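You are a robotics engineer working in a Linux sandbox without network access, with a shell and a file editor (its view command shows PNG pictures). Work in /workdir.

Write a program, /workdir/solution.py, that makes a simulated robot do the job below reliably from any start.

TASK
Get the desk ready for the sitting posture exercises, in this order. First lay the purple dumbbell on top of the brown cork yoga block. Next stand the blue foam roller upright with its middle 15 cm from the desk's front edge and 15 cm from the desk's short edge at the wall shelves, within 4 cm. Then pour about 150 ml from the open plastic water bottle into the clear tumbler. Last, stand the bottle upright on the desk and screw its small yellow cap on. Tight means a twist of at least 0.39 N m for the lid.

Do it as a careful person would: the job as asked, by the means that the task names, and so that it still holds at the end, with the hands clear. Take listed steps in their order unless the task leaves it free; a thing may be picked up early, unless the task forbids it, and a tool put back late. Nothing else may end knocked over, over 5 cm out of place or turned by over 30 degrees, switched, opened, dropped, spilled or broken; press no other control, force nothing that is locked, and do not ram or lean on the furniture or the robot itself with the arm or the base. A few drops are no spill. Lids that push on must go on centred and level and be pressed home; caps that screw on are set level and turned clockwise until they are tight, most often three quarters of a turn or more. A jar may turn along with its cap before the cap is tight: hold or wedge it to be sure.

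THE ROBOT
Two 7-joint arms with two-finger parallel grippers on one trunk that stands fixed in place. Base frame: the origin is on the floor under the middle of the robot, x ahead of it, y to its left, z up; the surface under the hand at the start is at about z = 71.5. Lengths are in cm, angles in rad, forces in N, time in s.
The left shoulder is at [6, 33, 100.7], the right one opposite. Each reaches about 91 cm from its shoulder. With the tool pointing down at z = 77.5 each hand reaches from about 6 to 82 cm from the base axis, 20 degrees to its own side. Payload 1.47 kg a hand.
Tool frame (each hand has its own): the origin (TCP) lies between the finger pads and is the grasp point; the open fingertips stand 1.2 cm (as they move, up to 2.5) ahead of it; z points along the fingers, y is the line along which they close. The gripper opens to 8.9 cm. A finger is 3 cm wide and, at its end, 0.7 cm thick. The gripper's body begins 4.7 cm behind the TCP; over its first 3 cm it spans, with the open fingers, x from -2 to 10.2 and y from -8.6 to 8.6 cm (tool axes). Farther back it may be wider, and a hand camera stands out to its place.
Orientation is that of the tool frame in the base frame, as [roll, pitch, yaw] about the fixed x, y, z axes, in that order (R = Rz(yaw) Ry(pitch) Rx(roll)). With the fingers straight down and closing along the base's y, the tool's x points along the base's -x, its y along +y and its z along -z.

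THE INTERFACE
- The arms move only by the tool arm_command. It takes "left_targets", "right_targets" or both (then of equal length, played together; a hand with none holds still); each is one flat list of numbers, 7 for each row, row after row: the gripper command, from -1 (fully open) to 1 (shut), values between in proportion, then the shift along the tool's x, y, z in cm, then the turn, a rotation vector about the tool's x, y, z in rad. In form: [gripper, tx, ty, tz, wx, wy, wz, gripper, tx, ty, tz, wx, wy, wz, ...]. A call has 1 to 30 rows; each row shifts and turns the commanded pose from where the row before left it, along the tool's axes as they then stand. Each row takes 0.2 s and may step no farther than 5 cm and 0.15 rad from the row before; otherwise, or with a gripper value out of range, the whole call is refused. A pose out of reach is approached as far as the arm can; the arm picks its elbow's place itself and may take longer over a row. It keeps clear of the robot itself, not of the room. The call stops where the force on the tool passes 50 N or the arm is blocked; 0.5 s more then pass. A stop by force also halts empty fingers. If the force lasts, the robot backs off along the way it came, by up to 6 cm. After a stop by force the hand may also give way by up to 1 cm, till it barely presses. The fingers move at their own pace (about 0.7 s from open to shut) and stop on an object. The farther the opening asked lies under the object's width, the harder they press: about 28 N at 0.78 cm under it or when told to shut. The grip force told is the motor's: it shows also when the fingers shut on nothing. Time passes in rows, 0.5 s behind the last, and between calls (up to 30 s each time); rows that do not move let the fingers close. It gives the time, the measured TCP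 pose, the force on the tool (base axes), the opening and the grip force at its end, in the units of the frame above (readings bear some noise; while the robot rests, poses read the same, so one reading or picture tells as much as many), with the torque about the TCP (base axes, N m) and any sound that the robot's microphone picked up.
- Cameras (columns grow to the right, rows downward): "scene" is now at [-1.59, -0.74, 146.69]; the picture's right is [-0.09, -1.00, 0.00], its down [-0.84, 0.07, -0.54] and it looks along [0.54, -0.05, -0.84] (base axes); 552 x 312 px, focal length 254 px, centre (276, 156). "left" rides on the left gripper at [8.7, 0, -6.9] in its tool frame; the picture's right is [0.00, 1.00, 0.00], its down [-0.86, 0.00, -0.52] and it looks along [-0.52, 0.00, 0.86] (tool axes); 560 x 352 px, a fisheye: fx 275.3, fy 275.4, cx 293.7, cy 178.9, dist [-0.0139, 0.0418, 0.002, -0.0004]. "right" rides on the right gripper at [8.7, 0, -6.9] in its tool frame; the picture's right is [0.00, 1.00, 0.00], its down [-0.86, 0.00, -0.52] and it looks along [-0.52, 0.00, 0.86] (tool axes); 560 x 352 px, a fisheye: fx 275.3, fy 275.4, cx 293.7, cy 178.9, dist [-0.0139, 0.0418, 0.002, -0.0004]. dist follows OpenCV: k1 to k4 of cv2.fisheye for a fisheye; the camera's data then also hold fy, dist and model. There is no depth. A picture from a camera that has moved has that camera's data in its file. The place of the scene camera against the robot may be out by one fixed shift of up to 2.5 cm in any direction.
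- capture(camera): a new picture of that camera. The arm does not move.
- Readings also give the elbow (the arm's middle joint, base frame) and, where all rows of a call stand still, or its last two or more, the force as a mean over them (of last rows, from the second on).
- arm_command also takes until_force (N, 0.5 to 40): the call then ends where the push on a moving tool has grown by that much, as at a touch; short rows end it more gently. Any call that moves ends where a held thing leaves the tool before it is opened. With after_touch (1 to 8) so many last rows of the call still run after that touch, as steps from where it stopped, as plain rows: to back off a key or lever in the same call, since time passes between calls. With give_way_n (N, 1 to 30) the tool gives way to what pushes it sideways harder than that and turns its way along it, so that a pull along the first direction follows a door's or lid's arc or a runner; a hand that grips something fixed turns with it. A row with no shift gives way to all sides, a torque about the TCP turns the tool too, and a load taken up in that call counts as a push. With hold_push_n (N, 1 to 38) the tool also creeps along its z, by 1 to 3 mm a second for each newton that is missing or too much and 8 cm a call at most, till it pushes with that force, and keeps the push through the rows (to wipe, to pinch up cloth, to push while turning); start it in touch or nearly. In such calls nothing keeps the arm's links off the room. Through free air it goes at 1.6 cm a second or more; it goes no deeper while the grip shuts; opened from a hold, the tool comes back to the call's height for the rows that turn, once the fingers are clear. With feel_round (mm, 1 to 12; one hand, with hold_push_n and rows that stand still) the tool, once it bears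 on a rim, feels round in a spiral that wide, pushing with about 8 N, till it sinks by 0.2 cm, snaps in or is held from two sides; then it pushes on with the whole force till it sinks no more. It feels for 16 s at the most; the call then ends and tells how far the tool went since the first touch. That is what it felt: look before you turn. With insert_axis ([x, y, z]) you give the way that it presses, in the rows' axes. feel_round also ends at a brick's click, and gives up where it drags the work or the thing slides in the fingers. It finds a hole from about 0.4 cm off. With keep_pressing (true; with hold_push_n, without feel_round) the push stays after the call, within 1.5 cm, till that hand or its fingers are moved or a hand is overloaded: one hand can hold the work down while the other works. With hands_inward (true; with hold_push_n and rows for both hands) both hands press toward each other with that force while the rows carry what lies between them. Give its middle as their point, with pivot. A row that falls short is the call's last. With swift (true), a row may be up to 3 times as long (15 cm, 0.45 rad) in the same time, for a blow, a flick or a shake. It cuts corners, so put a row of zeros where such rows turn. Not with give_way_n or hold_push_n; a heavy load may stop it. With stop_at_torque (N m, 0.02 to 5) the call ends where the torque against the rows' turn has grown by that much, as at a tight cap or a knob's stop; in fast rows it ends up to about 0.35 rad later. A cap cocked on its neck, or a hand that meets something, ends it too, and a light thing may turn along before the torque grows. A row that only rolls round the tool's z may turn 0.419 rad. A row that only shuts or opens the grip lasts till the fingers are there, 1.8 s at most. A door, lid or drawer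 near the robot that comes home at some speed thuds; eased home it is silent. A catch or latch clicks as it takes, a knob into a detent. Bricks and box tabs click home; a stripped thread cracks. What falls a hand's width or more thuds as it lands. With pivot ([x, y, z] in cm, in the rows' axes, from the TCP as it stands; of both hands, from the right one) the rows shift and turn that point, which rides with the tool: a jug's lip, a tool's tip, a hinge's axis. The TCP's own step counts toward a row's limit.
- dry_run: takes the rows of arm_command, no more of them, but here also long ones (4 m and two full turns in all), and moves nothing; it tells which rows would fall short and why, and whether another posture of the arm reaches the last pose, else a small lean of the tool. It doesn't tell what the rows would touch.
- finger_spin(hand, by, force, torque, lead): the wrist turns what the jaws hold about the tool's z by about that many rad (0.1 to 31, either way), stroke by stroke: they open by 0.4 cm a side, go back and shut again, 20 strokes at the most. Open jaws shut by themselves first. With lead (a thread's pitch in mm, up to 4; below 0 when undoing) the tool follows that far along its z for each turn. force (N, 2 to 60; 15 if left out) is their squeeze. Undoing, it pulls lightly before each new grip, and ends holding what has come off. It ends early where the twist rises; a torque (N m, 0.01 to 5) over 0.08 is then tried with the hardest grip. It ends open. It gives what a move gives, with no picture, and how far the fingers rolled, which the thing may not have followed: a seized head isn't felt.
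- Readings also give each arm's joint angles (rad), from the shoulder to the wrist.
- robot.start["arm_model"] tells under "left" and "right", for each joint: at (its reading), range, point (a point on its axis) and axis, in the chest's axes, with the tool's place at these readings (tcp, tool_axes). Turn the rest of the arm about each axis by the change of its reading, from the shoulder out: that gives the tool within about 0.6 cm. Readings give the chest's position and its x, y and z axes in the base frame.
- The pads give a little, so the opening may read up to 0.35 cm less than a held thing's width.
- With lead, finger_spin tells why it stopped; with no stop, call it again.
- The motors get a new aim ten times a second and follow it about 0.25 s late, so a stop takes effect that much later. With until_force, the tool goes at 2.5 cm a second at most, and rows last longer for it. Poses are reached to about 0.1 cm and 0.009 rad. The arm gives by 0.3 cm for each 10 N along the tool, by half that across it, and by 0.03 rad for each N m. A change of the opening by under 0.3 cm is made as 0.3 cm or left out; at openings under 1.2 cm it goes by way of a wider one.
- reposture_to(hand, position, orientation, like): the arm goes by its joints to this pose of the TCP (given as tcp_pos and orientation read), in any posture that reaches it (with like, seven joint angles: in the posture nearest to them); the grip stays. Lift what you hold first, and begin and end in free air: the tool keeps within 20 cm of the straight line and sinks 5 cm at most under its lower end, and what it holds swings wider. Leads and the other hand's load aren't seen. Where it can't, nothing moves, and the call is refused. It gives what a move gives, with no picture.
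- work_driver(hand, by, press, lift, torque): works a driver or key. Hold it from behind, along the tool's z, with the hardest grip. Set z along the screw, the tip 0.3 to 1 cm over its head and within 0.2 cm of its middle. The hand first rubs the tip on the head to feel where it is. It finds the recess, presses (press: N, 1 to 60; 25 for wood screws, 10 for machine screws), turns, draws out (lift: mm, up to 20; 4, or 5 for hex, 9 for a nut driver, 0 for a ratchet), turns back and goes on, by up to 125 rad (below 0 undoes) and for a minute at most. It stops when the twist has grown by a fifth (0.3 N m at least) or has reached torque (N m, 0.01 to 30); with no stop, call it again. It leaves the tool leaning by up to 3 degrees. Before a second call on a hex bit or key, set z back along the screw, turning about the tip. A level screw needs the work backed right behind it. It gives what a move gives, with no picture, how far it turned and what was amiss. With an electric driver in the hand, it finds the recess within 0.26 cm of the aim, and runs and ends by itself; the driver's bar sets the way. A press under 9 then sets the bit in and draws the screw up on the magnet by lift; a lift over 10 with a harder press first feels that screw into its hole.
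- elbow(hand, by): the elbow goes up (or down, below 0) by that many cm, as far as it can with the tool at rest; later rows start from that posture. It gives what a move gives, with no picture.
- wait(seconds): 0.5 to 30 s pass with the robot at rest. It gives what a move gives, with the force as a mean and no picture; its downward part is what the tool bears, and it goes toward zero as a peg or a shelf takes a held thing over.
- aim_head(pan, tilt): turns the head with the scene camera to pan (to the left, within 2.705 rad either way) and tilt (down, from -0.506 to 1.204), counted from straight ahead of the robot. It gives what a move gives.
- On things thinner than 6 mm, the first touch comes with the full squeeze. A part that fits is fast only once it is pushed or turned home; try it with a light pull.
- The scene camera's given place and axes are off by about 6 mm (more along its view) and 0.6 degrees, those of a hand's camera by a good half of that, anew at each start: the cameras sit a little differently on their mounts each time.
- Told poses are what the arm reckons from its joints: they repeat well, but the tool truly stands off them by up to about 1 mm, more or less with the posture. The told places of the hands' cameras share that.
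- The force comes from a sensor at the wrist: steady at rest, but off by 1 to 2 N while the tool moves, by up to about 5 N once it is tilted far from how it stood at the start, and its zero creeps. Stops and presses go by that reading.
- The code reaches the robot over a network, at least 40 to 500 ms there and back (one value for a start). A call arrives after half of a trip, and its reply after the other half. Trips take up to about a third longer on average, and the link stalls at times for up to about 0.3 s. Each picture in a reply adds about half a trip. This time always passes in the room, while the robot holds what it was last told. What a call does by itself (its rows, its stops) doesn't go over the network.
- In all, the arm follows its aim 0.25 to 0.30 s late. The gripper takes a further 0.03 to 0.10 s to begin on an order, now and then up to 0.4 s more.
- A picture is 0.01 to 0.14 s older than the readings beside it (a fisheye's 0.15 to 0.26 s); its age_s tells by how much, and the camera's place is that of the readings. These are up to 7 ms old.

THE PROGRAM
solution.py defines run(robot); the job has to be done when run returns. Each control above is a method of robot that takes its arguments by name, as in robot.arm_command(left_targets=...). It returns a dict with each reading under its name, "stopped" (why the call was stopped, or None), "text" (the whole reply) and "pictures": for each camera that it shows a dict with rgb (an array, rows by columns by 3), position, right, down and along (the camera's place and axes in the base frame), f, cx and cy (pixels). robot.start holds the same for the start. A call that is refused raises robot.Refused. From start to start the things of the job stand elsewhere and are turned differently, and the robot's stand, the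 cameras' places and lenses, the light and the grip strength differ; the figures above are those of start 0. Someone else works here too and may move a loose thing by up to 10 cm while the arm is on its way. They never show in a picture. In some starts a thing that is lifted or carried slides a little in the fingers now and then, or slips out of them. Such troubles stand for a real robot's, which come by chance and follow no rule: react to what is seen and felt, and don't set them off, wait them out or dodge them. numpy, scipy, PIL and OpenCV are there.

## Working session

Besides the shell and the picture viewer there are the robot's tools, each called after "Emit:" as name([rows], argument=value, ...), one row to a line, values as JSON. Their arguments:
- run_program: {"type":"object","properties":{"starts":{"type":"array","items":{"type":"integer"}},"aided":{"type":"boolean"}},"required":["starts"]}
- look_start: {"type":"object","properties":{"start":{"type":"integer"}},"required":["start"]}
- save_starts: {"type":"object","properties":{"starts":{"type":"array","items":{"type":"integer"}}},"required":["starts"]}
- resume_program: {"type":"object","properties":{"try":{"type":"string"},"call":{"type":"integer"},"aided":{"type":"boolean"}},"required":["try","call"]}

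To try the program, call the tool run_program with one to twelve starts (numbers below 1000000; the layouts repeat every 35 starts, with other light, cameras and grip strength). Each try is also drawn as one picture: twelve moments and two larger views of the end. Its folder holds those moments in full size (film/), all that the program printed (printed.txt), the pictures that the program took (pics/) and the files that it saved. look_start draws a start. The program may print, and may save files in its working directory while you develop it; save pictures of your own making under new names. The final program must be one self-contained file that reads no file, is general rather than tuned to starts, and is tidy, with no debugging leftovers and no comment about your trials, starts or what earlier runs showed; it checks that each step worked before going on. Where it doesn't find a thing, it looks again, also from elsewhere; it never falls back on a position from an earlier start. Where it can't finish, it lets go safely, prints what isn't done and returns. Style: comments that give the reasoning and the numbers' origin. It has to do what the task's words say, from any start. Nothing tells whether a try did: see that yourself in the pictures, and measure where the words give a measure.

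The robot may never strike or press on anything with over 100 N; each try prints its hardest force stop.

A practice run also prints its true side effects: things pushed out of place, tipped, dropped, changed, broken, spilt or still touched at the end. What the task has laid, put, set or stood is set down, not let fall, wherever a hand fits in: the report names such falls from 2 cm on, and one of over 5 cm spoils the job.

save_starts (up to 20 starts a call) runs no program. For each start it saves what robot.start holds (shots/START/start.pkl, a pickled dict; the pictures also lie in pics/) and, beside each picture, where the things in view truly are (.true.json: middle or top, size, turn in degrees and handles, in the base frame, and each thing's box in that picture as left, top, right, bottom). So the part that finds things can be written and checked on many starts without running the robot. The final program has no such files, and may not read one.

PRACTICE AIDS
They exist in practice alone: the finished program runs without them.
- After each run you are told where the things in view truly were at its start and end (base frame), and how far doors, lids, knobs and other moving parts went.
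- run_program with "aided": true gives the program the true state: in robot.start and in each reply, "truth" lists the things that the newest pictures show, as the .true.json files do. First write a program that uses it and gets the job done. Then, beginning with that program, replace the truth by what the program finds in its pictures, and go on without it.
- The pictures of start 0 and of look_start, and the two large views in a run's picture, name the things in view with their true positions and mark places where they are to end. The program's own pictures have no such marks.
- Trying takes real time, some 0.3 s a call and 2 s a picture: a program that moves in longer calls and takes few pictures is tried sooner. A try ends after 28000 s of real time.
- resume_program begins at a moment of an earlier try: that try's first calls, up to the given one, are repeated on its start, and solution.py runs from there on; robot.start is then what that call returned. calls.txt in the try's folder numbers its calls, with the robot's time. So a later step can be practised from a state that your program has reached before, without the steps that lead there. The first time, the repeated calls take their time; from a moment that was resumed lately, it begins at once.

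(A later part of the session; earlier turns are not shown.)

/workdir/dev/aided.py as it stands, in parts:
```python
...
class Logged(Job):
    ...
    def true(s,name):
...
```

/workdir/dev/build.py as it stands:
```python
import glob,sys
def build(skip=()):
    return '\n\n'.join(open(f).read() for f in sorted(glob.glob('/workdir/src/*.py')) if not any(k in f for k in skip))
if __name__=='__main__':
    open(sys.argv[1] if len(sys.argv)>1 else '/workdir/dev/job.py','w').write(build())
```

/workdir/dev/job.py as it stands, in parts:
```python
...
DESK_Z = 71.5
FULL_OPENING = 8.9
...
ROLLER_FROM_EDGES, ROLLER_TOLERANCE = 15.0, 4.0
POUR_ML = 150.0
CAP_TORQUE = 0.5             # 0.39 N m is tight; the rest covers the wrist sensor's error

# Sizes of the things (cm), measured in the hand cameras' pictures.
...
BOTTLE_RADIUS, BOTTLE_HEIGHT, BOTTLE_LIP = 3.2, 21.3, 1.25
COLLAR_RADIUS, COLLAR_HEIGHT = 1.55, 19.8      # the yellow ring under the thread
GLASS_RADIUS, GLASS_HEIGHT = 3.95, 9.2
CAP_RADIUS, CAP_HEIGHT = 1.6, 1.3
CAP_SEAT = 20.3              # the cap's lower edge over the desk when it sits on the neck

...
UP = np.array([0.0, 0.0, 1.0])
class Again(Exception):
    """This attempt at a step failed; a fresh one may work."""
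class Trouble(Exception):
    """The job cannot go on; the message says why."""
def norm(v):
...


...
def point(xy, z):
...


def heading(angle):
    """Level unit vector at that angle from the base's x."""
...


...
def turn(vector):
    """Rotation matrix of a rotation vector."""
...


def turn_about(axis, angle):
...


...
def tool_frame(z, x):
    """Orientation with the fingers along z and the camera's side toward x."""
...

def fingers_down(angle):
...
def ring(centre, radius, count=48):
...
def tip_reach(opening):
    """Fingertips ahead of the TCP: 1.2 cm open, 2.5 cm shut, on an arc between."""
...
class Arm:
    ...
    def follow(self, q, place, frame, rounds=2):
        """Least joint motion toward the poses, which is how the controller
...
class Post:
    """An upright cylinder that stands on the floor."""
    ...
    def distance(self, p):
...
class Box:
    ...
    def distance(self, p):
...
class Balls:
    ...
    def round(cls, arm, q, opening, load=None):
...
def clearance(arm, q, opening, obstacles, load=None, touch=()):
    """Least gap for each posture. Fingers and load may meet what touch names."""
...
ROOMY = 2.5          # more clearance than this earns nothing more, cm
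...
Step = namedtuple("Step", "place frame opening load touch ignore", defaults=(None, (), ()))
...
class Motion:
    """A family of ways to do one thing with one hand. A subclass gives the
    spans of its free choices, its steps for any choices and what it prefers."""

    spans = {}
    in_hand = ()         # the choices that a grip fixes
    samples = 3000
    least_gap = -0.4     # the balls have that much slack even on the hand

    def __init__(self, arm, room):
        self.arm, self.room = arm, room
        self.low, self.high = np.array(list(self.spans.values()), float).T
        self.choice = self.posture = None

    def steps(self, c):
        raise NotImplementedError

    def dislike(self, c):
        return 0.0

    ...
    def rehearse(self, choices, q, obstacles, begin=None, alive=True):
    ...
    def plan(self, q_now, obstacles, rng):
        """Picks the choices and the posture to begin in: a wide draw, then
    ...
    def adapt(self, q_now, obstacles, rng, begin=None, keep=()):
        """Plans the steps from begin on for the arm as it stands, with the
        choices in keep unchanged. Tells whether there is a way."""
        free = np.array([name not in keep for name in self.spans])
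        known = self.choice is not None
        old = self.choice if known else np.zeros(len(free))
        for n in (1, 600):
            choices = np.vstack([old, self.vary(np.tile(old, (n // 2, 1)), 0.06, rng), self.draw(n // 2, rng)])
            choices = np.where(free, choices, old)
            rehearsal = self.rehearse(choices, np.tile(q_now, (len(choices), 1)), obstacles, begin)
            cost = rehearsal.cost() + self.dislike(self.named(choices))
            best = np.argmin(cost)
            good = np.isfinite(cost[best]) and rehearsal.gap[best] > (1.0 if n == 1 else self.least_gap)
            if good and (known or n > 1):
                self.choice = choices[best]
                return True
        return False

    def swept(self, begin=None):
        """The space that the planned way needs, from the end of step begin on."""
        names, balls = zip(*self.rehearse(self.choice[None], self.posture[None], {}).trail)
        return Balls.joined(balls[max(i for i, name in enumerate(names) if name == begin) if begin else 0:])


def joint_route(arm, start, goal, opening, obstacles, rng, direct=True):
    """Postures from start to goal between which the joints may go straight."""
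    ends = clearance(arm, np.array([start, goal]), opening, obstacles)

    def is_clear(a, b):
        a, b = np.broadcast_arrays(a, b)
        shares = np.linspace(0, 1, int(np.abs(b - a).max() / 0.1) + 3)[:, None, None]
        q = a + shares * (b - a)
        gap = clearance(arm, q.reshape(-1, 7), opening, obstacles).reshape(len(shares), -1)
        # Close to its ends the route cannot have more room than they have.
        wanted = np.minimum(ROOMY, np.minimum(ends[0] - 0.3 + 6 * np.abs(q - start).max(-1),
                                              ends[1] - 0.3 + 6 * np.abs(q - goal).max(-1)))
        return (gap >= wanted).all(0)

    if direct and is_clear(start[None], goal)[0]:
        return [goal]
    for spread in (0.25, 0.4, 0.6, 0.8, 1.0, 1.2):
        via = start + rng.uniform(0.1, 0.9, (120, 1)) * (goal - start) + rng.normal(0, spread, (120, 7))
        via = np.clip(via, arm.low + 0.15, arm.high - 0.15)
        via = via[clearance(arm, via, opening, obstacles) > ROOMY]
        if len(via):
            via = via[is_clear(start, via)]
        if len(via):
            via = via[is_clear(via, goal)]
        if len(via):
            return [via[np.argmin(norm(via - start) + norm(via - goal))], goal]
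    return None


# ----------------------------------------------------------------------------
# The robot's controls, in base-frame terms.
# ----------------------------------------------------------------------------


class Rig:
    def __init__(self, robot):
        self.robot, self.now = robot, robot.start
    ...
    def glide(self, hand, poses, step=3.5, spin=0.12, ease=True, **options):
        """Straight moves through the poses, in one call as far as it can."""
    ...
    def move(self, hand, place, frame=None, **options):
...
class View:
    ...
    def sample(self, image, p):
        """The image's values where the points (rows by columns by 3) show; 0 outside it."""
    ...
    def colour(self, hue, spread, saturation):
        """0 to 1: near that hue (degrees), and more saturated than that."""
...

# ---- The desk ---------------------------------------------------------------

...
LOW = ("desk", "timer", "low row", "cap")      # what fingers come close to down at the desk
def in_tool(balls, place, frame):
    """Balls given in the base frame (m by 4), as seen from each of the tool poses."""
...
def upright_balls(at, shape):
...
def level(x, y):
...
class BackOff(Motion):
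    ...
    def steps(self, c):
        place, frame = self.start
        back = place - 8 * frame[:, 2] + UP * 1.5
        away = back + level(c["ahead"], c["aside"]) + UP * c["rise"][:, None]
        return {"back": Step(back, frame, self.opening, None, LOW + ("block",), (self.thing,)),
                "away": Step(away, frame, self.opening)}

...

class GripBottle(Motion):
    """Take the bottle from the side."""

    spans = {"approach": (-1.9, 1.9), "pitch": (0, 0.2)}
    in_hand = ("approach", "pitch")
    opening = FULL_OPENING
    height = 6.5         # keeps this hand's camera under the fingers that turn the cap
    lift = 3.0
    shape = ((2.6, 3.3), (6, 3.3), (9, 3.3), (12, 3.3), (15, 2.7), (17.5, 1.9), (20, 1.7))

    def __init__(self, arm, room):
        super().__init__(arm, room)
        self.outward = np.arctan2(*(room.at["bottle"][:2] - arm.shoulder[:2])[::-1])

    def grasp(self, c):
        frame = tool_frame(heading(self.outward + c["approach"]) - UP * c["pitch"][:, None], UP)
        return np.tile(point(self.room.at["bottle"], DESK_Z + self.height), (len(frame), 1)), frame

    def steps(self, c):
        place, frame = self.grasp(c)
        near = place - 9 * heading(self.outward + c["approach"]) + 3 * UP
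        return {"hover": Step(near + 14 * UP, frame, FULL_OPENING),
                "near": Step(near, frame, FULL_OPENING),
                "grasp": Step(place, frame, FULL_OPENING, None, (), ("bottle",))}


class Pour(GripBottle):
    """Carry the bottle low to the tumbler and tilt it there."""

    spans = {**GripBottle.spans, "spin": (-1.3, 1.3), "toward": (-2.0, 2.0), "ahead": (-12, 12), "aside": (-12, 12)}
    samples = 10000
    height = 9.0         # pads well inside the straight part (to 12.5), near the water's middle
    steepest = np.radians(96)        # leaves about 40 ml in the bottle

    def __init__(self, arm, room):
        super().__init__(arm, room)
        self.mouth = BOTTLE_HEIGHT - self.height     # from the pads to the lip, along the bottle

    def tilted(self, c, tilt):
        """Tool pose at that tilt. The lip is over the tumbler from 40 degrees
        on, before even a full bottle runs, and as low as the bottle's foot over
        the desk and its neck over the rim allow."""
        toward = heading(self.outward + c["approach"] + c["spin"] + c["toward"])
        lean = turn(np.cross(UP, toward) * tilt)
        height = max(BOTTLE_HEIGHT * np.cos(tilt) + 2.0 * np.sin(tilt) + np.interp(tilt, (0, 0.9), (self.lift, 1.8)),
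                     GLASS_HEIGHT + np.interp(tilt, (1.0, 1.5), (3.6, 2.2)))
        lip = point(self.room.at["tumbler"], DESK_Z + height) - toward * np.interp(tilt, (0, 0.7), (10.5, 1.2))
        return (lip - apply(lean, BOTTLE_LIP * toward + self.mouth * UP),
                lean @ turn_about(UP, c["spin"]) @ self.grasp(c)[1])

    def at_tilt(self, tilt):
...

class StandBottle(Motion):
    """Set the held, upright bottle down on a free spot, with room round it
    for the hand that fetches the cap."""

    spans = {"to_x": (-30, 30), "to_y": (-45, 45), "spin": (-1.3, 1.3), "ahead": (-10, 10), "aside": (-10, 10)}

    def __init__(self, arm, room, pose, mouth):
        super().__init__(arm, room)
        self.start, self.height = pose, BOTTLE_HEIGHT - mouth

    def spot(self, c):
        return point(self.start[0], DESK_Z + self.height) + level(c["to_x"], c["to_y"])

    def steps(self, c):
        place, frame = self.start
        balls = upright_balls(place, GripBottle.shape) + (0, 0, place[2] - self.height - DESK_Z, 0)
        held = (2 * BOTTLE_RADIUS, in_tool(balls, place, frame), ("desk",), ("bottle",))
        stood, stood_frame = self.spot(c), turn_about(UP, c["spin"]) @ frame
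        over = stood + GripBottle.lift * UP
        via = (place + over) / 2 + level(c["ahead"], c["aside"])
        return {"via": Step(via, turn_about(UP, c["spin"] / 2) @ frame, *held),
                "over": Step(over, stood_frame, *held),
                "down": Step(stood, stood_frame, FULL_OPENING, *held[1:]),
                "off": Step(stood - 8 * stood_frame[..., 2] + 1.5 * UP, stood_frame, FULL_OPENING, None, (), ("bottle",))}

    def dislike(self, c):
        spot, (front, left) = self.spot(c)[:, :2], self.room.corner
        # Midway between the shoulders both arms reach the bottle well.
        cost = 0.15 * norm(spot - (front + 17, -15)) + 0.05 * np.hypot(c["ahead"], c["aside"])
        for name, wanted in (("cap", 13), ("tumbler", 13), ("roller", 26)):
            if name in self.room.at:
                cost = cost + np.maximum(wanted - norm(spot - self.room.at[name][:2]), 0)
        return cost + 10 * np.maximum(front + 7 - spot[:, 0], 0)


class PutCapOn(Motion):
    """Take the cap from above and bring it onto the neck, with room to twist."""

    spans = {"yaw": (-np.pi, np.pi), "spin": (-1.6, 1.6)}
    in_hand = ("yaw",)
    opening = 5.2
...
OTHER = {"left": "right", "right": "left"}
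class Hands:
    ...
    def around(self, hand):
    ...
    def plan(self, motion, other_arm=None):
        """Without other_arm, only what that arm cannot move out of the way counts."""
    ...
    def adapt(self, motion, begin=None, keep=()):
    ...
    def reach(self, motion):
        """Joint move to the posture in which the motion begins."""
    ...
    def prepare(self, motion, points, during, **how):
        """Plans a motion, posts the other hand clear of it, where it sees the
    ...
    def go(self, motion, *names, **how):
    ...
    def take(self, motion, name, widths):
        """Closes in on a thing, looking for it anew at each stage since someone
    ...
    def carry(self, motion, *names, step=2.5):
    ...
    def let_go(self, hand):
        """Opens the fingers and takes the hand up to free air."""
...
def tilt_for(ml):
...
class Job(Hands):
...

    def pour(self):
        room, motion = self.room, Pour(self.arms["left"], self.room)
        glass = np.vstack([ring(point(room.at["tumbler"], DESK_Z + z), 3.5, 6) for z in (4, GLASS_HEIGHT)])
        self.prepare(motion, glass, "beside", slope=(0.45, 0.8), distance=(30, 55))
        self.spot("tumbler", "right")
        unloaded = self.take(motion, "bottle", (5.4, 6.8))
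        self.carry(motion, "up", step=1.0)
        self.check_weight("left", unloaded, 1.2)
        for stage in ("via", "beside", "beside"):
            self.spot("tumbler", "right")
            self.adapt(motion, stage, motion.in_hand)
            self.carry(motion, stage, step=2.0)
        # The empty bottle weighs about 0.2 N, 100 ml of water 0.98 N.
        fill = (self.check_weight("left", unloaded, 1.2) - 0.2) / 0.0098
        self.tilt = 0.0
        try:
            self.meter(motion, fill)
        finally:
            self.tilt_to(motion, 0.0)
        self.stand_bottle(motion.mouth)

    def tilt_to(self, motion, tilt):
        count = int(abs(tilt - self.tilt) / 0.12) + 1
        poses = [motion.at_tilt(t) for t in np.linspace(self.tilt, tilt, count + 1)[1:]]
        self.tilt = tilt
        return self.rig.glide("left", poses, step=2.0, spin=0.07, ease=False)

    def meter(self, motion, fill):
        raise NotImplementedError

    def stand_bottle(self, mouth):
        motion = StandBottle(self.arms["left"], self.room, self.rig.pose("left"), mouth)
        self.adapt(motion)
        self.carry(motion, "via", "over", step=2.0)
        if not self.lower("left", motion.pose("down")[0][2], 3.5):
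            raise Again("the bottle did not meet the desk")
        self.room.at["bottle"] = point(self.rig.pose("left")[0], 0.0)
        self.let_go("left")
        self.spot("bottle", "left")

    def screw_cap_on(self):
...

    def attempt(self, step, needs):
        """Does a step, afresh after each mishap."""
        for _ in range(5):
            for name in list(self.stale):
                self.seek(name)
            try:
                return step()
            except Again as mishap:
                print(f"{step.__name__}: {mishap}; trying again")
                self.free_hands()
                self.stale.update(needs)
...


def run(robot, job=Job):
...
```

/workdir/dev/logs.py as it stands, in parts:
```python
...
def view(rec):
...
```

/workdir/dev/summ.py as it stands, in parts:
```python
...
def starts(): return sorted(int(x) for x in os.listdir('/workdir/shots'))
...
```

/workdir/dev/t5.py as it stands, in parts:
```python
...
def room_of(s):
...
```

```bash
cd /workdir; python3 - <<'E'
import re
def sub(f,a,b):
    s=open(f).read(); assert s.count(a)==1,(f,a,s.count(a)); open(f,'w').write(s.replace(a,b))
def between(f,a,b,new):
    s=open(f).read(); i=s.index(a); j=s.index(b,i) if b else len(s); open(f,'w').write(s[:i]+new+s[j:])
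between('src/30_plan.py','    if direct and is_clear',None,'''    if direct and is_clear(start[None], goal)[0]:
        return [goal]
    from_start, to_goal = np.zeros((0, 7)), np.zeros((0, 7))
    for spread in (0.25, 0.4, 0.6, 0.8, 1.0, 1.2, 0.5, 0.8):
        via = start + rng.uniform(-0.1, 1.1, (140, 1)) * (goal - start) + rng.normal(0, spread, (140, 7))
        via = np.clip(via, arm.low + 0.15, arm.high - 0.15)
        via = via[clearance(arm, via, opening, obstacles) > ROOMY]
        if not len(via):
            continue
        first, last = is_clear(start, via), is_clear(via, goal)
        if (first & last).any():
            via = via[first & last]
            return [via[np.argmin(norm(via - start) + norm(via - goal))], goal]
        from_start, to_goal = np.vstack([from_start, via[first]]), np.vstack([to_goal, via[last]])
    # No single posture on the way will do: try the shortest ways by two.
    a, b = np.repeat(from_start, len(to_goal), 0), np.tile(to_goal, (len(from_start), 1))
    for pairs in np.array_split(np.argsort(norm(a - start) + norm(b - a) + norm(goal - b))[:600], 4):
        clear = pairs[is_clear(a[pairs], b[pairs])] if len(pairs) else pairs
        if len(clear):
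            return [a[clear[0]], b[clear[0]], goal]
    return None
''')
sub('src/30_plan.py','''    def swept(self, begin=None):''','''    def last_posture(self, q_now):
        return self.rehearse(self.choice[None], q_now[None], {}).q[0]

    def swept(self, begin=None):''')
between('src/65_motions.py','class GripBottle','class Pour','''class LiftBottle(Motion):
    """Take the bottle from the side. The hand comes down to it from where
    its camera looks onto the yellow collar at 25 degrees or more."""

    spans = {"approach": (-1.9, 1.9), "pitch": (0, 0.2)}
    in_hand = ("approach", "pitch")
    opening = FULL_OPENING
    height = 7.0         # keeps this hand's camera under the fingers that turn the cap
    lift = 3.0
    shape = ((2.6, 3.3), (6, 3.3), (9, 3.3), (12, 3.3), (15, 2.7), (17.5, 1.9), (20, 1.7))

    def __init__(self, arm, room):
        super().__init__(arm, room)
        self.outward = np.arctan2(*(room.at["bottle"][:2] - arm.shoulder[:2])[::-1])

    def grasp(self, c):
        frame = tool_frame(heading(self.outward + c["approach"]) - UP * c["pitch"][:, None], UP)
        return np.tile(point(self.room.at["bottle"], DESK_Z + self.height), (len(frame), 1)), frame

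    def steps(self, c):
        place, frame = self.grasp(c)
        back = -heading(self.outward + c["approach"])
        near = point(place + 8 * back, DESK_Z + 18.5)
        load = in_tool(upright_balls(self.room.at["bottle"], self.shape), place, frame)
        return {"hover": Step(near + 3 * back + 8 * UP, frame, FULL_OPENING),
                "near": Step(near, frame, FULL_OPENING),
                "grasp": Step(place, frame, FULL_OPENING, None, (), ("bottle",)),
                "up": Step(place + self.lift * UP, frame, 2 * BOTTLE_RADIUS, load, LOW, ("bottle",))}


''')
sub('src/65_motions.py','class Pour(GripBottle)','class Pour(LiftBottle)')
sub('src/65_motions.py','{**GripBottle.spans,','{**LiftBottle.spans,')
sub('src/65_motions.py','''    height = 9.0         # pads well inside the straight part (to 12.5), near the water's middle\n''','')
sub('src/65_motions.py','(10.5, 1.2))','(10.5, 1.1))')
between('src/65_motions.py','''        place, frame = self.grasp(c)
        load = in_tool(upright_balls(self.room.at["bottle"], self.shape), place, frame)
        up, beside''','    def dislike(self, c):\n        # Tilting','''        steps = super().steps(c)
        up, beside = steps["up"], self.tilted(c, 0.0)
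        via = (up.place + beside[0]) / 2 + level(c["ahead"], c["aside"])
        held = up._replace(touch=("desk",))
        steps["via"] = held._replace(place=via, frame=turn_about(UP, c["spin"] / 2) @ up.frame)
        steps["beside"] = Step(*beside, *held[2:])
        # The neck has to come close to the rim, so only the body counts from here on.
        for tilt in np.linspace(0, self.steepest, 7)[1:]:
            steps[tilt] = Step(*self.tilted(c, tilt), *held._replace(load=up.load[:, :4])[2:])
        return steps

''')
between('src/65_motions.py','class StandBottle',None,'''class StandBottle(Motion):
    """Set the held, upright bottle down on a free spot, where the arm can
    go on holding it and leaves the other one room to fetch the cap."""

    spans = {"to_x": (-30, 30), "to_y": (-25, 65), "spin": (-2.0, 2.0), "ahead": (-14, 14), "aside": (-10, 10)}
    tries = 2500

    def __init__(self, arm, room, pose, height, unlike):
        super().__init__(arm, room)
        self.start, self.height, self.unlike = pose, height, unlike

    def spot(self, c):
        return point(self.start[0], DESK_Z + self.height) + level(c["to_x"], c["to_y"])

    def steps(self, c):
        place, frame = self.start
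        balls = upright_balls(place, LiftBottle.shape) + (0, 0, place[2] - self.height - DESK_Z, 0)
        held = (2 * BOTTLE_RADIUS, in_tool(balls, place, frame), ("desk",), ("bottle", "room over the cap"))
        stood, stood_frame = self.spot(c), turn_about(UP, c["spin"]) @ frame
        over = stood + LiftBottle.lift * UP
        via = (place + over) / 2 + level(c["ahead"], c["aside"])
        return {"via": Step(via, turn_about(UP, c["spin"] / 2) @ frame, *held),
                "over": Step(over, stood_frame, *held),
                "down": Step(point(stood, DESK_Z + LiftBottle.height), stood_frame, FULL_OPENING, *held[1:3], ("bottle",))}

    def dislike(self, c):
        spot, front = self.spot(c)[:, :2], self.room.corner[0]
        # Midway between the shoulders both arms reach the bottle well.
        cost = 0.1 * norm(spot - (front + 18, 0)) + 0.05 * np.hypot(c["ahead"], c["aside"])
        for at, wanted in [(self.room.at["tumbler"], 13), (self.room.at["roller"], 24)] + [(at, 8) for at in self.unlike]:
            cost = cost + np.maximum(wanted - norm(spot - at[:2]), 0)
        via = (self.start[0][0] + spot[:, 0]) / 2 + c["ahead"]
        return cost + 10 * np.maximum(front + 7 - spot[:, 0], 0) + 2 * np.maximum(front + 3.5 - via, 0)


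class PutCapOn(Motion):
    """Take the cap from above and bring it onto the neck, with room to twist.
    The camera sees the collar from "over" just as it saw the cap from "near",
    so its own errors are the same in both and cancel."""

    spans = {"yaw": (-np.pi, np.pi), "spin": (-1.6, 1.6)}
    in_hand = ("yaw",)
    samples = 1500
    opening = 5.2
    height = 0.2 + tip_reach(2 * CAP_RADIUS)     # TCP over the cap's lower edge
    stroke = 1.4         # what finger_spin turns the hand by, with a margin
    viewing = 9.5        # TCP over what the camera measures

    def steps(self, c):
        place, frame = point(self.room.at["cap"], DESK_Z + self.height), fingers_down(c["yaw"])
        seat, yaw = point(self.room.at["bottle"], DESK_Z + CAP_SEAT + self.height), c["yaw"] + c["spin"]
        over = point(seat, DESK_Z + COLLAR_HEIGHT + self.viewing)
        on = (self.opening, None, ("bottle", "other arm"))
        return {"hover": Step(place + 19 * UP, frame, self.opening),
                "near": Step(point(place, DESK_Z + CAP_HEIGHT / 2 + self.viewing), frame, self.opening),
                "grasp": Step(place, frame, self.opening, None, LOW),
                "up": Step(point(place, over[2]), frame, 2 * CAP_RADIUS, None, LOW),
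                "over": Step(over, fingers_down(yaw), self.opening),
                "down": Step(seat, fingers_down(yaw), *on),
                "one way": Step(seat, fingers_down(yaw - self.stroke), *on),
                "other way": Step(seat, fingers_down(yaw + self.stroke), *on)}

    def dislike(self, c):
        return 0.3 * np.abs(c["spin"])
''')
sub('src/30_plan.py','    samples = 3000\n','    samples, tries = 3000, 600       # alternatives drawn by plan and by adapt\n')
sub('src/30_plan.py','for n in (1, 600):','for n in (1, self.tries):')
between('src/70_job.py','    def pour(self):','    def attempt(','''    def pour(self):
        room, motion = self.room, Pour(self.arms["left"], self.room)
        glass = np.vstack([ring(point(room.at["tumbler"], DESK_Z + z), 3.5, 6) for z in (4, GLASS_HEIGHT)])
        self.prepare(motion, glass, "beside", slope=(0.45, 0.8), distance=(30, 55))
        self.spot("tumbler", "right")
        unloaded = self.lift_bottle(motion)
        for stage in ("via", "beside", "beside"):
            self.spot("tumbler", "right")
            self.adapt(motion, stage, motion.in_hand)
            self.carry(motion, stage, step=2.0)
        # The empty bottle weighs about 0.2 N, 100 ml of water 0.98 N.
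        fill = (self.check_weight("left", unloaded, 0.9) - 0.2) / 0.0098
        self.tilt = 0.0
        try:
            self.meter(motion, fill)
        finally:
            self.tilt_to(motion, 0.0)

    def lift_bottle(self, motion):
        unloaded = self.take(motion, "bottle", (5.4, 6.8))
        self.carry(motion, "up", step=1.0)
        self.check_weight("left", unloaded, 0.5)
        return unloaded

    def tilt_to(self, motion, tilt, spin=0.07):
        count = int(abs(tilt - self.tilt) / 0.12) + 1
        poses = [motion.at_tilt(t) for t in np.linspace(self.tilt, tilt, count + 1)[1:]]
        self.tilt = tilt
        return self.rig.glide("left", poses, step=2.0, spin=spin, ease=False)

    def poured(self):
        return water_in_tumbler(self.look("right"), self.room.at["tumbler"])

    def meter(self, motion, fill):
        """Tilts a little further whenever the water runs too slowly, and back
        once what has run and what is still to come make the amount."""
        # The weight tells the fill to 30 ml, so this tilt is short of the first drop.
        tilt, ml = tilt_for(fill + 45), self.poured()
        for _ in range(4):
            if ml > POUR_ML - 10:
                return
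            self.tilt_to(motion, tilt)
            flow, clock = 0.0, self.rig.now["clock"]
            for _ in range(45):
                before, ml = ml, max(ml, self.poured())
                flow, clock = (ml - before) / (self.rig.now["clock"] - clock), self.rig.now["clock"]
                self.note(tilt, ml, flow)  # DEV
                if ml + POUR_LAG * flow > POUR_ML - 3:
                    break
                if flow < np.interp(POUR_ML - ml, (10, 60), (4, 16)):
                    tilt = min(tilt + np.interp(POUR_ML - ml, (10, 60), (0.008, 0.02)), motion.steepest)
                self.tilt_to(motion, tilt)
            self.tilt_to(motion, tilt - 0.25)
            self.rig.weigh("left")
            ml = self.poured()
            self.note(tilt, ml, None)  # DEV
            tilt -= 0.02
        raise Trouble(f"only {ml:.0f} ml came out of the bottle")

    def stand_bottle(self):
        """Stands the bottle and keeps hold of it. Gives the plan for the cap."""
        room, rig, left = self.room, self.rig, self.arms["left"]
        if "left" not in self.held:
            lift = LiftBottle(left, room)
            self.prepare(lift, ring(point(room.at["bottle"], DESK_Z + 10), 3, 4), "up")
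            self.lift_bottle(lift)
        cap, tried = PutCapOn(self.arms["right"], room), []
        obstacles = {**self.around("left"), "room over the cap": Post(room.at["cap"], 6.0, DESK_Z + 35)}
        for _ in range(5):
            motion = StandBottle(left, room, rig.pose("left"), LiftBottle.height, tried)
            if motion.adapt(rig.joints("left"), obstacles, self.rng):
                room.at["bottle"] = point(motion.pose("down")[0], 0.0)
                tried.append(room.at["bottle"])
                holder = Balls.round(left, motion.last_posture(rig.joints("left")), 2 * BOTTLE_RADIUS)
                if cap.plan(rig.joints("right"), {**room.obstacles(), "other arm": holder}, self.rng):
                    break
        else:
            raise Again("no spot for the bottle suits both arms")
        self.carry(motion, "via", "over", step=2.0)
        if not self.lower("left", DESK_Z + LiftBottle.height, 3.5):
            raise Again("the bottle did not meet the desk")
        # Let it settle on its foot before it is held for the cap.
        rig.grip("left", 7.4)
        self.go(motion, "down", step=0.5)
        if not 5.4 < rig.grip("left", 0.0) < 6.8:
            raise Again("the bottle does not stand between the fingers")
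        return cap

    def screw_cap_on(self):
        room, rig = self.room, self.rig
        motion = self.stand_bottle()
        self.reach(motion)
        self.take(motion, "cap", (2.6, 3.5))
        taken = self.cap_in_hand()
        self.carry(motion, "up")
        for _ in range(4):
            self.carry(motion, "over")
            if self.seat_cap(motion, taken):
                break
        else:
            raise Again("the cap does not go onto the neck")
        turned, tight = rig.screw("right", CAP_TORQUE)
        print("screw", turned, tight)  # DEV
        room.at.pop("cap")
        self.let_go("right")
        self.let_go("left")

    def cap_in_hand(self):
        return find_held_cap(self.look("right"), *self.rig.pose("right"))

    def seat_cap(self, motion, taken):
        """Sets the held cap on the neck. Tells whether it went down over the lip."""
        rig = self.rig
        for _ in range(3):
            if self.spot("bottle", "right") < 0.8:
                break
            self.carry(motion, "over")
        held = self.cap_in_hand()
        # The fingers centre the cap, so what shows of an offset along their line is the camera's error.
        seat, frame = motion.pose("down")
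        seat = seat - held[0] * frame[:, 1] + (held[1] - taken[1]) * UP
        rig.move("right", seat + 1.8 * UP, frame, step=1.5)
        self.lower("right", seat[2], 4)
        print("seat", taken, held, rig.pose("right")[0][2] - seat[2])  # DEV
        # On the lip it stands 0.65 cm higher than when it is seated.
        if rig.pose("right")[0][2] > seat[2] + 0.3:
            rig.send("right", [np.zeros(6)] * 3, hold_push_n=8, feel_round=6)
            print("felt", rig.pose("right")[0][2] - seat[2], rig.now["stopped"])  # DEV
        return rig.pose("right")[0][2] < seat[2] + 0.3

''')
sub('src/00_head.py','POUR_ML = 150.0\n','POUR_ML = 150.0\nPOUR_LAG = 0.9\n')
sub('src/55_find.py','''# ---- The desk ----''','''# ---- Water, and things in the hand ------------------------------------------


def water_in_tumbler(view, at):
    """In ml. The surface shows as a greenish disc: along the tumbler's near
    wall its edge is a level step down in redness. The first 25 ml are too faint."""
    z = np.arange(GLASS_BASE - 0.5, GLASS_HEIGHT - 0.6, 0.04)
    radius = np.interp(z, (GLASS_BASE, GLASS_HEIGHT), GLASS_BORE)
    facing = np.arctan2(*(view.position[:2] - at[:2])[::-1]) + np.linspace(-0.9, 0.9, 50)
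    wall = point(at, DESK_Z + z)[:, None] + radius[:, None, None] * heading(facing)
    drop = -ndimage.gaussian_filter1d(view.sample(view.redness, wall).mean(1), 4, order=1, mode="nearest") / 0.04
    view.level = (z[np.argmax(drop)], drop.max())  # DEV
    if drop.max() < 0.03:
        return 0.0
    return float(np.sum(np.pi * radius ** 2 * 0.04 * ((z > GLASS_BASE) & (z <= z[np.argmax(drop)]))))


def find_held_cap(view, place, frame):
    """Where the cap shows between the fingers: the tool's y and z of its middle."""
    y, z = np.meshgrid(np.arange(-2.4, 2.41, 0.04), np.arange(-1.5, 6.3, 0.04))
    cap = view.sample(view.colour(-76, 22, 0.4), place + y[..., None] * frame[:, 1] + z[..., None] * frame[:, 2])
    if cap.mean() < 0.1:
        raise Again("the cap is not in the fingers")
    return np.array([np.average(y, weights=cap), np.average(z, weights=cap)])


# ---- The desk ----''')
sub('src/00_head.py','GLASS_RADIUS, GLASS_HEIGHT = 3.95, 9.2\n','GLASS_RADIUS, GLASS_HEIGHT = 3.95, 9.2\nGLASS_BASE, GLASS_BORE = 1.2, (3.2, 3.7)       # its floor; its inner radius there and at the rim\n')
E
cat > dev/dry.py <<'E'
"""Offline run of the job's planning on a kinematic stand-in."""
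import sys,time,traceback; sys.path.insert(0,'/workdir/dev')
import job as J; from job import *; from summ import *
np.set_printoptions(precision=2,suppress=True,linewidth=170)
from t5 import room_of
W={'dumbbell':2.88,'roller':2.09,'bottle':5.95,'cap':3.1}
class FakeRobot:
    class Refused(Exception): pass
    def __init__(s,start): s.start=start
class FakeRig(Rig):
    def __init__(s,robot,job):
        s.now=dict(robot.start); s.robot=robot; s.job=job
        s.arms={h:Arm(h,robot.start) for h in OTHER}; s.asked={h:8.9 for h in OTHER}; s.q={h:np.array(s.now[h+'_joint angles']) for h in OTHER}; s.w=dict(s.asked)
    def pose(s,h): p,f=s.arms[h].pose(s.q[h][None]); return p[0],f[0]
    def joints(s,h): return s.q[h]
    def width(s,h): return s.w[h]
    def send(s,h,rows,**o):
        p,f=s.pose(h)
        for r in rows:
            r=np.array(r); p=p+f@r[:3]; f=f@turn(r[3:]); q,m=s.arms[h].follow(s.q[h][None],p[None],f[None],4); s.q[h]=q[0]
            if m[0]>0.2: s.job.say('SHORT',h,m); return 'short'
        s.now['clock']+=0.2*len(rows)+0.5
    def grip(s,h,o):
        s.asked[h]=o; s.w[h]=o if o else W[s.job.held[h][0]]; return s.w[h]
    def weigh(s,h): return 0
    def swing(s,h,route):
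        s.job.travel+=sum(np.abs(b-a).max() for a,b in zip([s.q[h]]+route,route))
        if len(route)>2: s.job.say('two vias')
        s.q[h]=route[-1]; return True
    def screw(s,h,t): return 4.5,True
class Dry(Job):
    def __init__(s,robot,start,mover):
        super().__init__(robot); s.rig=FakeRig(robot,s); s.arms=s.rig.arms; s.true=room_of(start); s.out=[]; s.mover=mover; s.travel=0; s.seen={}; s.r2=np.random.default_rng(start)
    def say(s,*a): s.out.append(' '.join(map(str,a)))
    def note(s,*a): pass
    def look(s,h): return type('V',(),dict(position=s.rig.pose(h)[0]))
    def find_corner(s,v): return s.true.corner
    def sight(s,name,views,near=None):
        s.seen[name]=s.seen.get(name,0)+1
        if name==s.mover and s.seen[name]==2+(s.r2.random()<0.5):
            for _ in range(200):
                at=s.room.at[name]+heading(s.r2.uniform(0,7))*s.r2.uniform(5,10); r={'roller':7,'block':10,'dumbbell':8,'bottle':3.2,'tumbler':4,'cap':1.6}[name]
                if at[0]>s.room.corner[0]+r and at[1]<s.room.corner[1]-r and all(o.distance(point(at,DESK_Z+1.))>r+1 for k,o in s.room.obstacles().items() if k not in(name,'desk')):
                    s.say('MOVED',name,at-s.room.at[name]); s.room.at[name]=at; s.mover=None; break
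        if name not in s.room.at: s.room.at[name]=s.true.at[name]
        return True
    def check_weight(s,*a): return 3.2
    def lower(s,h,z,f): s.rig.move(h,point(s.rig.pose(h)[0],z)); return 'touch'
    def meter(s,m,fill): s.tilt_to(m,m.steepest)
    def cap_in_hand(s): return np.zeros(2)
    def __getattr__(s,k): raise AttributeError(k)
for name in ('plan','adapt'):
    def wrapit(name,f):
        def g(m,*a,**k):
            t=time.time(); ok=f(m,*a,**k)
            if (name=='plan' and not isinstance(m,Watch)) or not ok or isinstance(m,StandBottle): CUR.say(f'  {name} {type(m).__name__} {ok}',getattr(m,'report',''),m.choice,round(time.time()-t,1))
            return ok
        return g
    setattr(Motion,name,wrapit(name,getattr(Motion,name)))
def one(a):
    global CUR
    start,mover=a; import io,contextlib; buf=io.StringIO(); t=time.time()
    CUR=Dry(FakeRobot(load(start)),start,mover)
    with contextlib.redirect_stdout(buf):
        try: J.run(CUR.rig.robot,lambda r:CUR)
        except Exception: print(traceback.format_exc())
    txt=[l for l in buf.getvalue().splitlines() if not l.startswith(('screw ','seat '))]
    return f'== {start} {mover} {time.time()-t:.0f}s travel {CUR.travel:.0f} bottle {CUR.room.at.get("bottle",np.zeros(3))[:2]}: '+' | '.join(txt)+'\n'+'\n'.join(CUR.out)
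if __name__=='__main__':
    from multiprocessing import Pool
    S=[s for s in starts() if s<35] if sys.argv[1]=='all' else [int(x) for x in sys.argv[1].split(',')]
    movers=sys.argv[2].split(',') if len(sys.argv)>2 else [None]
    with Pool(2) as p:
        for r in p.imap(one,[(s,movers[i%len(movers)]) for i,s in enumerate(S)]): print(r,flush=True)
E
python3 dev/build.py; cd dev; OMP_NUM_THREADS=1 timeout 570 python3 dry.py 0,1,2,3,4,5,6,7
```

```text
== 0 None 19s travel 15 bottle [33.63  5.84]: The job is done.
  plan LayDumbbell True (6.2, 1.5) [ -0.15   0.47   0.01   2.72  -0.01   1.62 -10.15   0.03] 2.3
  plan StandRoller True (1.3, 2.5) [-0.1   0.26 -0.16  0.82  0.14  0.05 -0.07] 3.5
  plan Pour True (3.9, 2.1) [-0.72  0.19 -0.4   1.3  -1.21  1.97] 2.8
  adapt StandBottle True  [ 1.13 37.42  1.08  6.65 -9.7 ] 2.7
  plan PutCapOn True (2.6, 2.5) [-1.03  0.85] 3.4
  adapt BackOff False  None 0.1
== 1 None 21s travel 16 bottle [44.28  8.98]: The job is done.
  plan LayDumbbell True (6.5, 0.7) [  0.6   -0.1   -0.16   0.39   0.03   5.82 -16.08   0.01] 2.3
  plan Watch False (15.0, 0.6) [-2.18  0.6  68.23 -1.65] 0.4
  plan StandRoller True (1.1, 2.5) [-0.46  0.    0.18  0.12 -0.68 -0.    0.03] 2.9
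  plan Pour True (8.6, 0.6) [ 0.76  0.13 -0.69 -1.59 -6.55 -0.47] 2.1
  adapt StandBottle True  [ 5.35 43.26  0.57  4.3   1.03] 2.6
  plan PutCapOn True (3.3, 2.2) [-0.38 -0.1 ] 3.2
  adapt BackOff False  None 0.1
== 2 None 21s travel 13 bottle [49.28 -2.69]: The job is done.
  plan LayDumbbell True (3.4, 2.5) [-0.19  0.17 -0.26 -0.31 -0.03  2.74 -4.48  0.67] 3.6
  plan StandRoller True (1.0, 2.5) [ 1.02 -0.18  0.28  0.19  0.36  0.03 -0.  ] 3.2
  plan Pour True (3.2, 2.1) [-1.11  0.18 -0.13  1.3   3.6  -1.03] 3.1
  adapt StandBottle True  [14.66 20.01  0.44 -1.12  3.64] 3.2
  plan PutCapOn True (5.5, 1.2) [-0.68  0.  ] 3.5
  adapt BackOff False  None 0.0
== 3 None 19s travel 14 bottle [47.24  1.58]: The job is done.
  plan LayDumbbell True (11.8, 0.3) [-0.75  0.28 -0.48  2.11  0.14 12.04 -6.54 11.16] 1.8
  plan StandRoller True (1.1, 2.5) [ 0.58  0.19  0.03 -0.46  0.12  0.    0.01] 3.0
  plan Pour True (5.6, 1.7) [ 0.38  0.14  0.26 -1.31 -1.04  2.74] 2.2
  adapt StandBottle True  [ 2.45 17.74 -0.26 -2.6   2.44] 2.3
  plan PutCapOn True (2.8, 2.5) [ 2.27 -0.42] 3.7
  adapt BackOff False  None 0.1
== 4 None 21s travel 14 bottle [36.16  4.88]: The job is done.
  plan LayDumbbell True (6.9, 1.2) [  1.    -0.44  -0.09   2.58   0.22   4.67 -16.64   2.16] 2.1
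two vias
  plan StandRoller True (1.0, 2.5) [ 0.8  -0.23  0.01  0.15 -0.58  0.01 -0.04] 3.3
  plan Watch False (8.5, 1.5) [-2.62  0.48 45.   -1.53] 0.4
  plan Pour True (8.6, 0.6) [-0.39  0.13 -0.15  1.51 -3.13  1.55] 1.7
  adapt StandBottle True  [ 5.13 17.14  0.47  0.82  1.45] 2.1
  plan PutCapOn True (3.5, 2.5) [-1.37  1.05] 3.7
  adapt BackOff False  None 0.1
== 5 None 22s travel 12 bottle [52.12  1.42]: The job is done.
  plan LayDumbbell True (3.4, 2.5) [  0.66  -0.27  -0.3    1.6    0.17  -5.5  -20.     0.  ] 3.2
  plan StandRoller True (1.0, 2.5) [ 0.94 -0.14  0.05  0.5  -0.08 -0.01 -0.02] 3.5
  plan Pour True (4.2, 1.4) [-1.12  0.2   0.28  1.42  4.55  6.14] 3.1
  adapt StandBottle True  [16.19 41.21  0.93 -4.71  5.86] 3.1
  plan PutCapOn True (2.6, 2.5) [-0.18 -0.07] 4.4
== 6 None 24s travel 17 bottle [44.6   1.25]: The job is done.
  plan LayDumbbell True (6.5, 0.8) [ -0.75  -0.05  -0.1    2.41   0.04   5.38 -13.14   0.83] 2.7
  plan StandRoller True (1.0, 2.5) [ 0.55  0.37 -0.02  0.35 -0.97  0.02  0.01] 3.7
  plan Pour True (8.1, 0.6) [ 0.39  0.12  0.26 -1.58  0.09 -0.75] 2.0
  adapt StandBottle True  [ 3.9  19.92 -0.16  1.06  1.25] 2.9
  plan PutCapOn True (2.4, 2.5) [1.86 0.01] 4.1
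== 7 None 21s travel 15 bottle [48.29  5.98]: The job is done.
  plan LayDumbbell True (5.3, 1.6) [ -0.43   0.2   -0.13  -0.27  -0.15  10.75 -15.67   0.66] 2.6
  plan StandRoller True (0.9, 2.5) [ 0.25 -0.2   0.07 -0.41  1.13  0.04 -0.  ] 3.4
  plan Pour True (4.2, 2.1) [ 0.74  0.2  -0.18 -1.27 -6.68  2.  ] 2.7
  adapt StandBottle True  [ 2.02 19.64  0.13  2.46  0.55] 3.1
  plan PutCapOn True (4.4, 1.9) [-1.49  1.19] 3.4
```

```bash
cd /workdir; sed -i 's/None, LOW + ("block",), (self.thing,)),/None, LOW + ("block", "other arm"), (self.thing,)),/' src/65_motions.py; python3 dev/build.py; cd dev; cp job.py /tmp/job_snapshot.py; OMP_NUM_THREADS=1 timeout 570 python3 dry.py all > ../tmp/dry.txt 2>&1; grep -c "job is done" ../tmp/dry.txt; grep -E "==|False|SHORT" ../tmp/dry.txt | cut -c1-200; grep -E "Pour|PutCap" ../tmp/dry.txt | awk '{print $2,$4,$5}' | sort | tr '\n' ' '
```

```text
26
== 0 None 20s travel 15 bottle [33.63  5.84]: The job is done.
  adapt BackOff False  None 0.1
== 1 None 23s travel 16 bottle [44.28  8.98]: The job is done.
  plan Watch False (15.0, 0.6) [-2.18  0.6  68.23 -1.65] 0.5
  adapt BackOff False  None 0.1
== 2 None 22s travel 13 bottle [49.28 -2.69]: The job is done.
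  adapt BackOff False  None 0.0
== 3 None 21s travel 14 bottle [47.24  1.58]: The job is done.
  adapt BackOff False  None 0.1
== 4 None 21s travel 14 bottle [36.16  4.88]: The job is done.
  plan Watch False (8.5, 1.5) [-2.62  0.48 45.   -1.53] 0.4
  adapt BackOff False  None 0.1
== 5 None 22s travel 12 bottle [52.12  1.42]: The job is done.
== 6 None 22s travel 17 bottle [44.6   1.25]: The job is done.
== 7 None 19s travel 15 bottle [48.29  5.98]: The job is done.
== 9 None 25s travel 12 bottle [ 39.87 -23.35]: The job is done.
== 10 None 20s travel 13 bottle [46.15  5.8 ]: The job is done.
== 11 None 21s travel 13 bottle [ 40.04 -24.14]: The job is done.
== 12 None 26s travel 11 bottle [41.03 -9.84]: The job is done.
  plan PutCapOn False  None 0.2
  adapt BackOff False  None 0.1
== 13 None 22s travel 11 bottle [46.91 10.87]: The job is done.
  adapt BackOff False  None 0.0
SHORT left [0.31]
== 15 None 0s travel 0 bottle [0. 0.]: Stopped: the arm is blocked. Not done: the dumbbell is not on the block; the roller is not in its place; the water is not poured; the cap is not screwed on.
SHORT left [1.62]
== 16 None 0s travel 0 bottle [0. 0.]: Stopped: the arm is blocked. Not done: the dumbbell is not on the block; the roller is not in its place; the water is not poured; the cap is not screwed on.
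SHORT right [0.69]
== 17 None 0s travel 0 bottle [0. 0.]: Stopped: the arm is blocked. Not done: the dumbbell is not on the block; the roller is not in its place; the water is not poured; the cap is not screwed on.
SHORT right [0.41]
== 18 None 21s travel 13 bottle [ 48.87 -14.91]: The job is done.
  adapt BackOff False  None 0.1
== 19 None 20s travel 16 bottle [42.8  -0.42]: The job is done.
== 20 None 20s travel 15 bottle [ 45.88 -15.37]: The job is done.
  adapt StandBottle False  None 2.1
== 21 None 0s travel 0 bottle [0. 0.]: Stopped: the arm is blocked. Not done: the dumbbell is not on the block; the roller is not in its place; the water is not poured; the cap is not screwed on.
SHORT right [0.2]
== 22 None 19s travel 12 bottle [45.33  4.59]: The job is done.
  adapt BackOff False  None 0.1
== 23 None 29s travel 13 bottle [ 35.95 -22.16]: The job is done.
  adapt StandBottle False  None 2.0
  adapt StandBottle False  None 2.1
  adapt StandBottle False  None 2.0
  adapt StandBottle False  None 2.0
== 24 None 19s travel 15 bottle [ 51.28 -14.33]: The job is done.
== 25 None 19s travel 15 bottle [45.61  1.59]: The job is done.
  adapt StandBottle False  None 2.0
  adapt StandBottle False  None 1.9
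  adapt BackOff False  None 0.1
== 26 None 18s travel 9 bottle [37.69  8.92]: The job is done.
  adapt BackOff False  None 0.1
== 27 None 18s travel 13 bottle [48.93  3.48]: The job is done.
== 28 None 0s travel 0 bottle [0. 0.]: Stopped: the arm is blocked. Not done: the dumbbell is not on the block; the roller is not in its place; the water is not poured; the cap is not screwed on.
SHORT left [0.35]
== 29 None 18s travel 13 bottle [ 45.69 -24.55]: The job is done.
  adapt BackOff False  None 0.1
== 30 None 7s travel 3 bottle [ 43.9 -21.8]: Traceback (most recent call last): |   File "/workdir/dev/dry.py", line 65, in one |     try: J.run(CUR.rig.robot,lambda r:CUR) |          ~~~~~^^^^^^^^^^^
== 31 None 19s travel 15 bottle [52.42  6.77]: The job is done.
== 32 None 20s travel 12 bottle [ 45.82 -14.22]: The job is done.
  adapt BackOff False  None 0.1
== 33 None 20s travel 15 bottle [51.96  1.12]: The job is done.
Pour (10.0, 2.0) Pour (10.2, 0.3) Pour (10.3, 0.6) Pour (11.2, 0.8) Pour (17.5, -0.1) Pour (24.5, -0.2) Pour (3.2, 2.1) Pour (3.6, 1.8) Pour (3.9, 2.1) Pour (4.2, 1.4) Pour (4.2, 2.1) Pour (4.8, 1.4) Pour (5.1, 1.2) Pour (5.1, 1.7) Pour (5.6, 0.8) Pour (5.6, 1.7) Pour (6.5, 1.3) Pour (7.0, 0.9) Pour (7.1, 0.6) Pour (7.1, 1.2) Pour (7.4, 0.5) Pour (7.4, 0.7) Pour (7.9, 0.5) Pour (8.1, 0.6) Pour (8.6, 0.6) Pour (8.6, 0.6) PutCapOn (11.2, 0.1) PutCapOn (2.2, 2.5) PutCapOn (2.3, 2.5) PutCapOn (2.4, 2.5) PutCapOn (2.4, 2.5) PutCapOn (2.5, 2.5) PutCapOn (2.6, 2.5) PutCapOn (2.6, 2.5) PutCapOn (2.7, 2.5) PutCapOn (2.8, 2.5) PutCapOn (2.9, 2.5) PutCapOn (2.9, 2.5) PutCapOn (21.7, -0.4) PutCapOn (3.3, 2.2) PutCapOn (3.5, 2.5) PutCapOn (3.5, 2.5) PutCapOn (3.8, 1.8) PutCapOn (3.9, 1.8) PutCapOn (4.1, 2.0) PutCapOn (4.4, 1.9) PutCapOn (5.5, 1.2) PutCapOn (5.6, 0.8) PutCapOn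 (5.6, 1.4) PutCapOn (5.9, 0.8) PutCapOn (8.4, 0.2) PutCapOn (8.8, 0.2) PutCapOn None 0.2 
```

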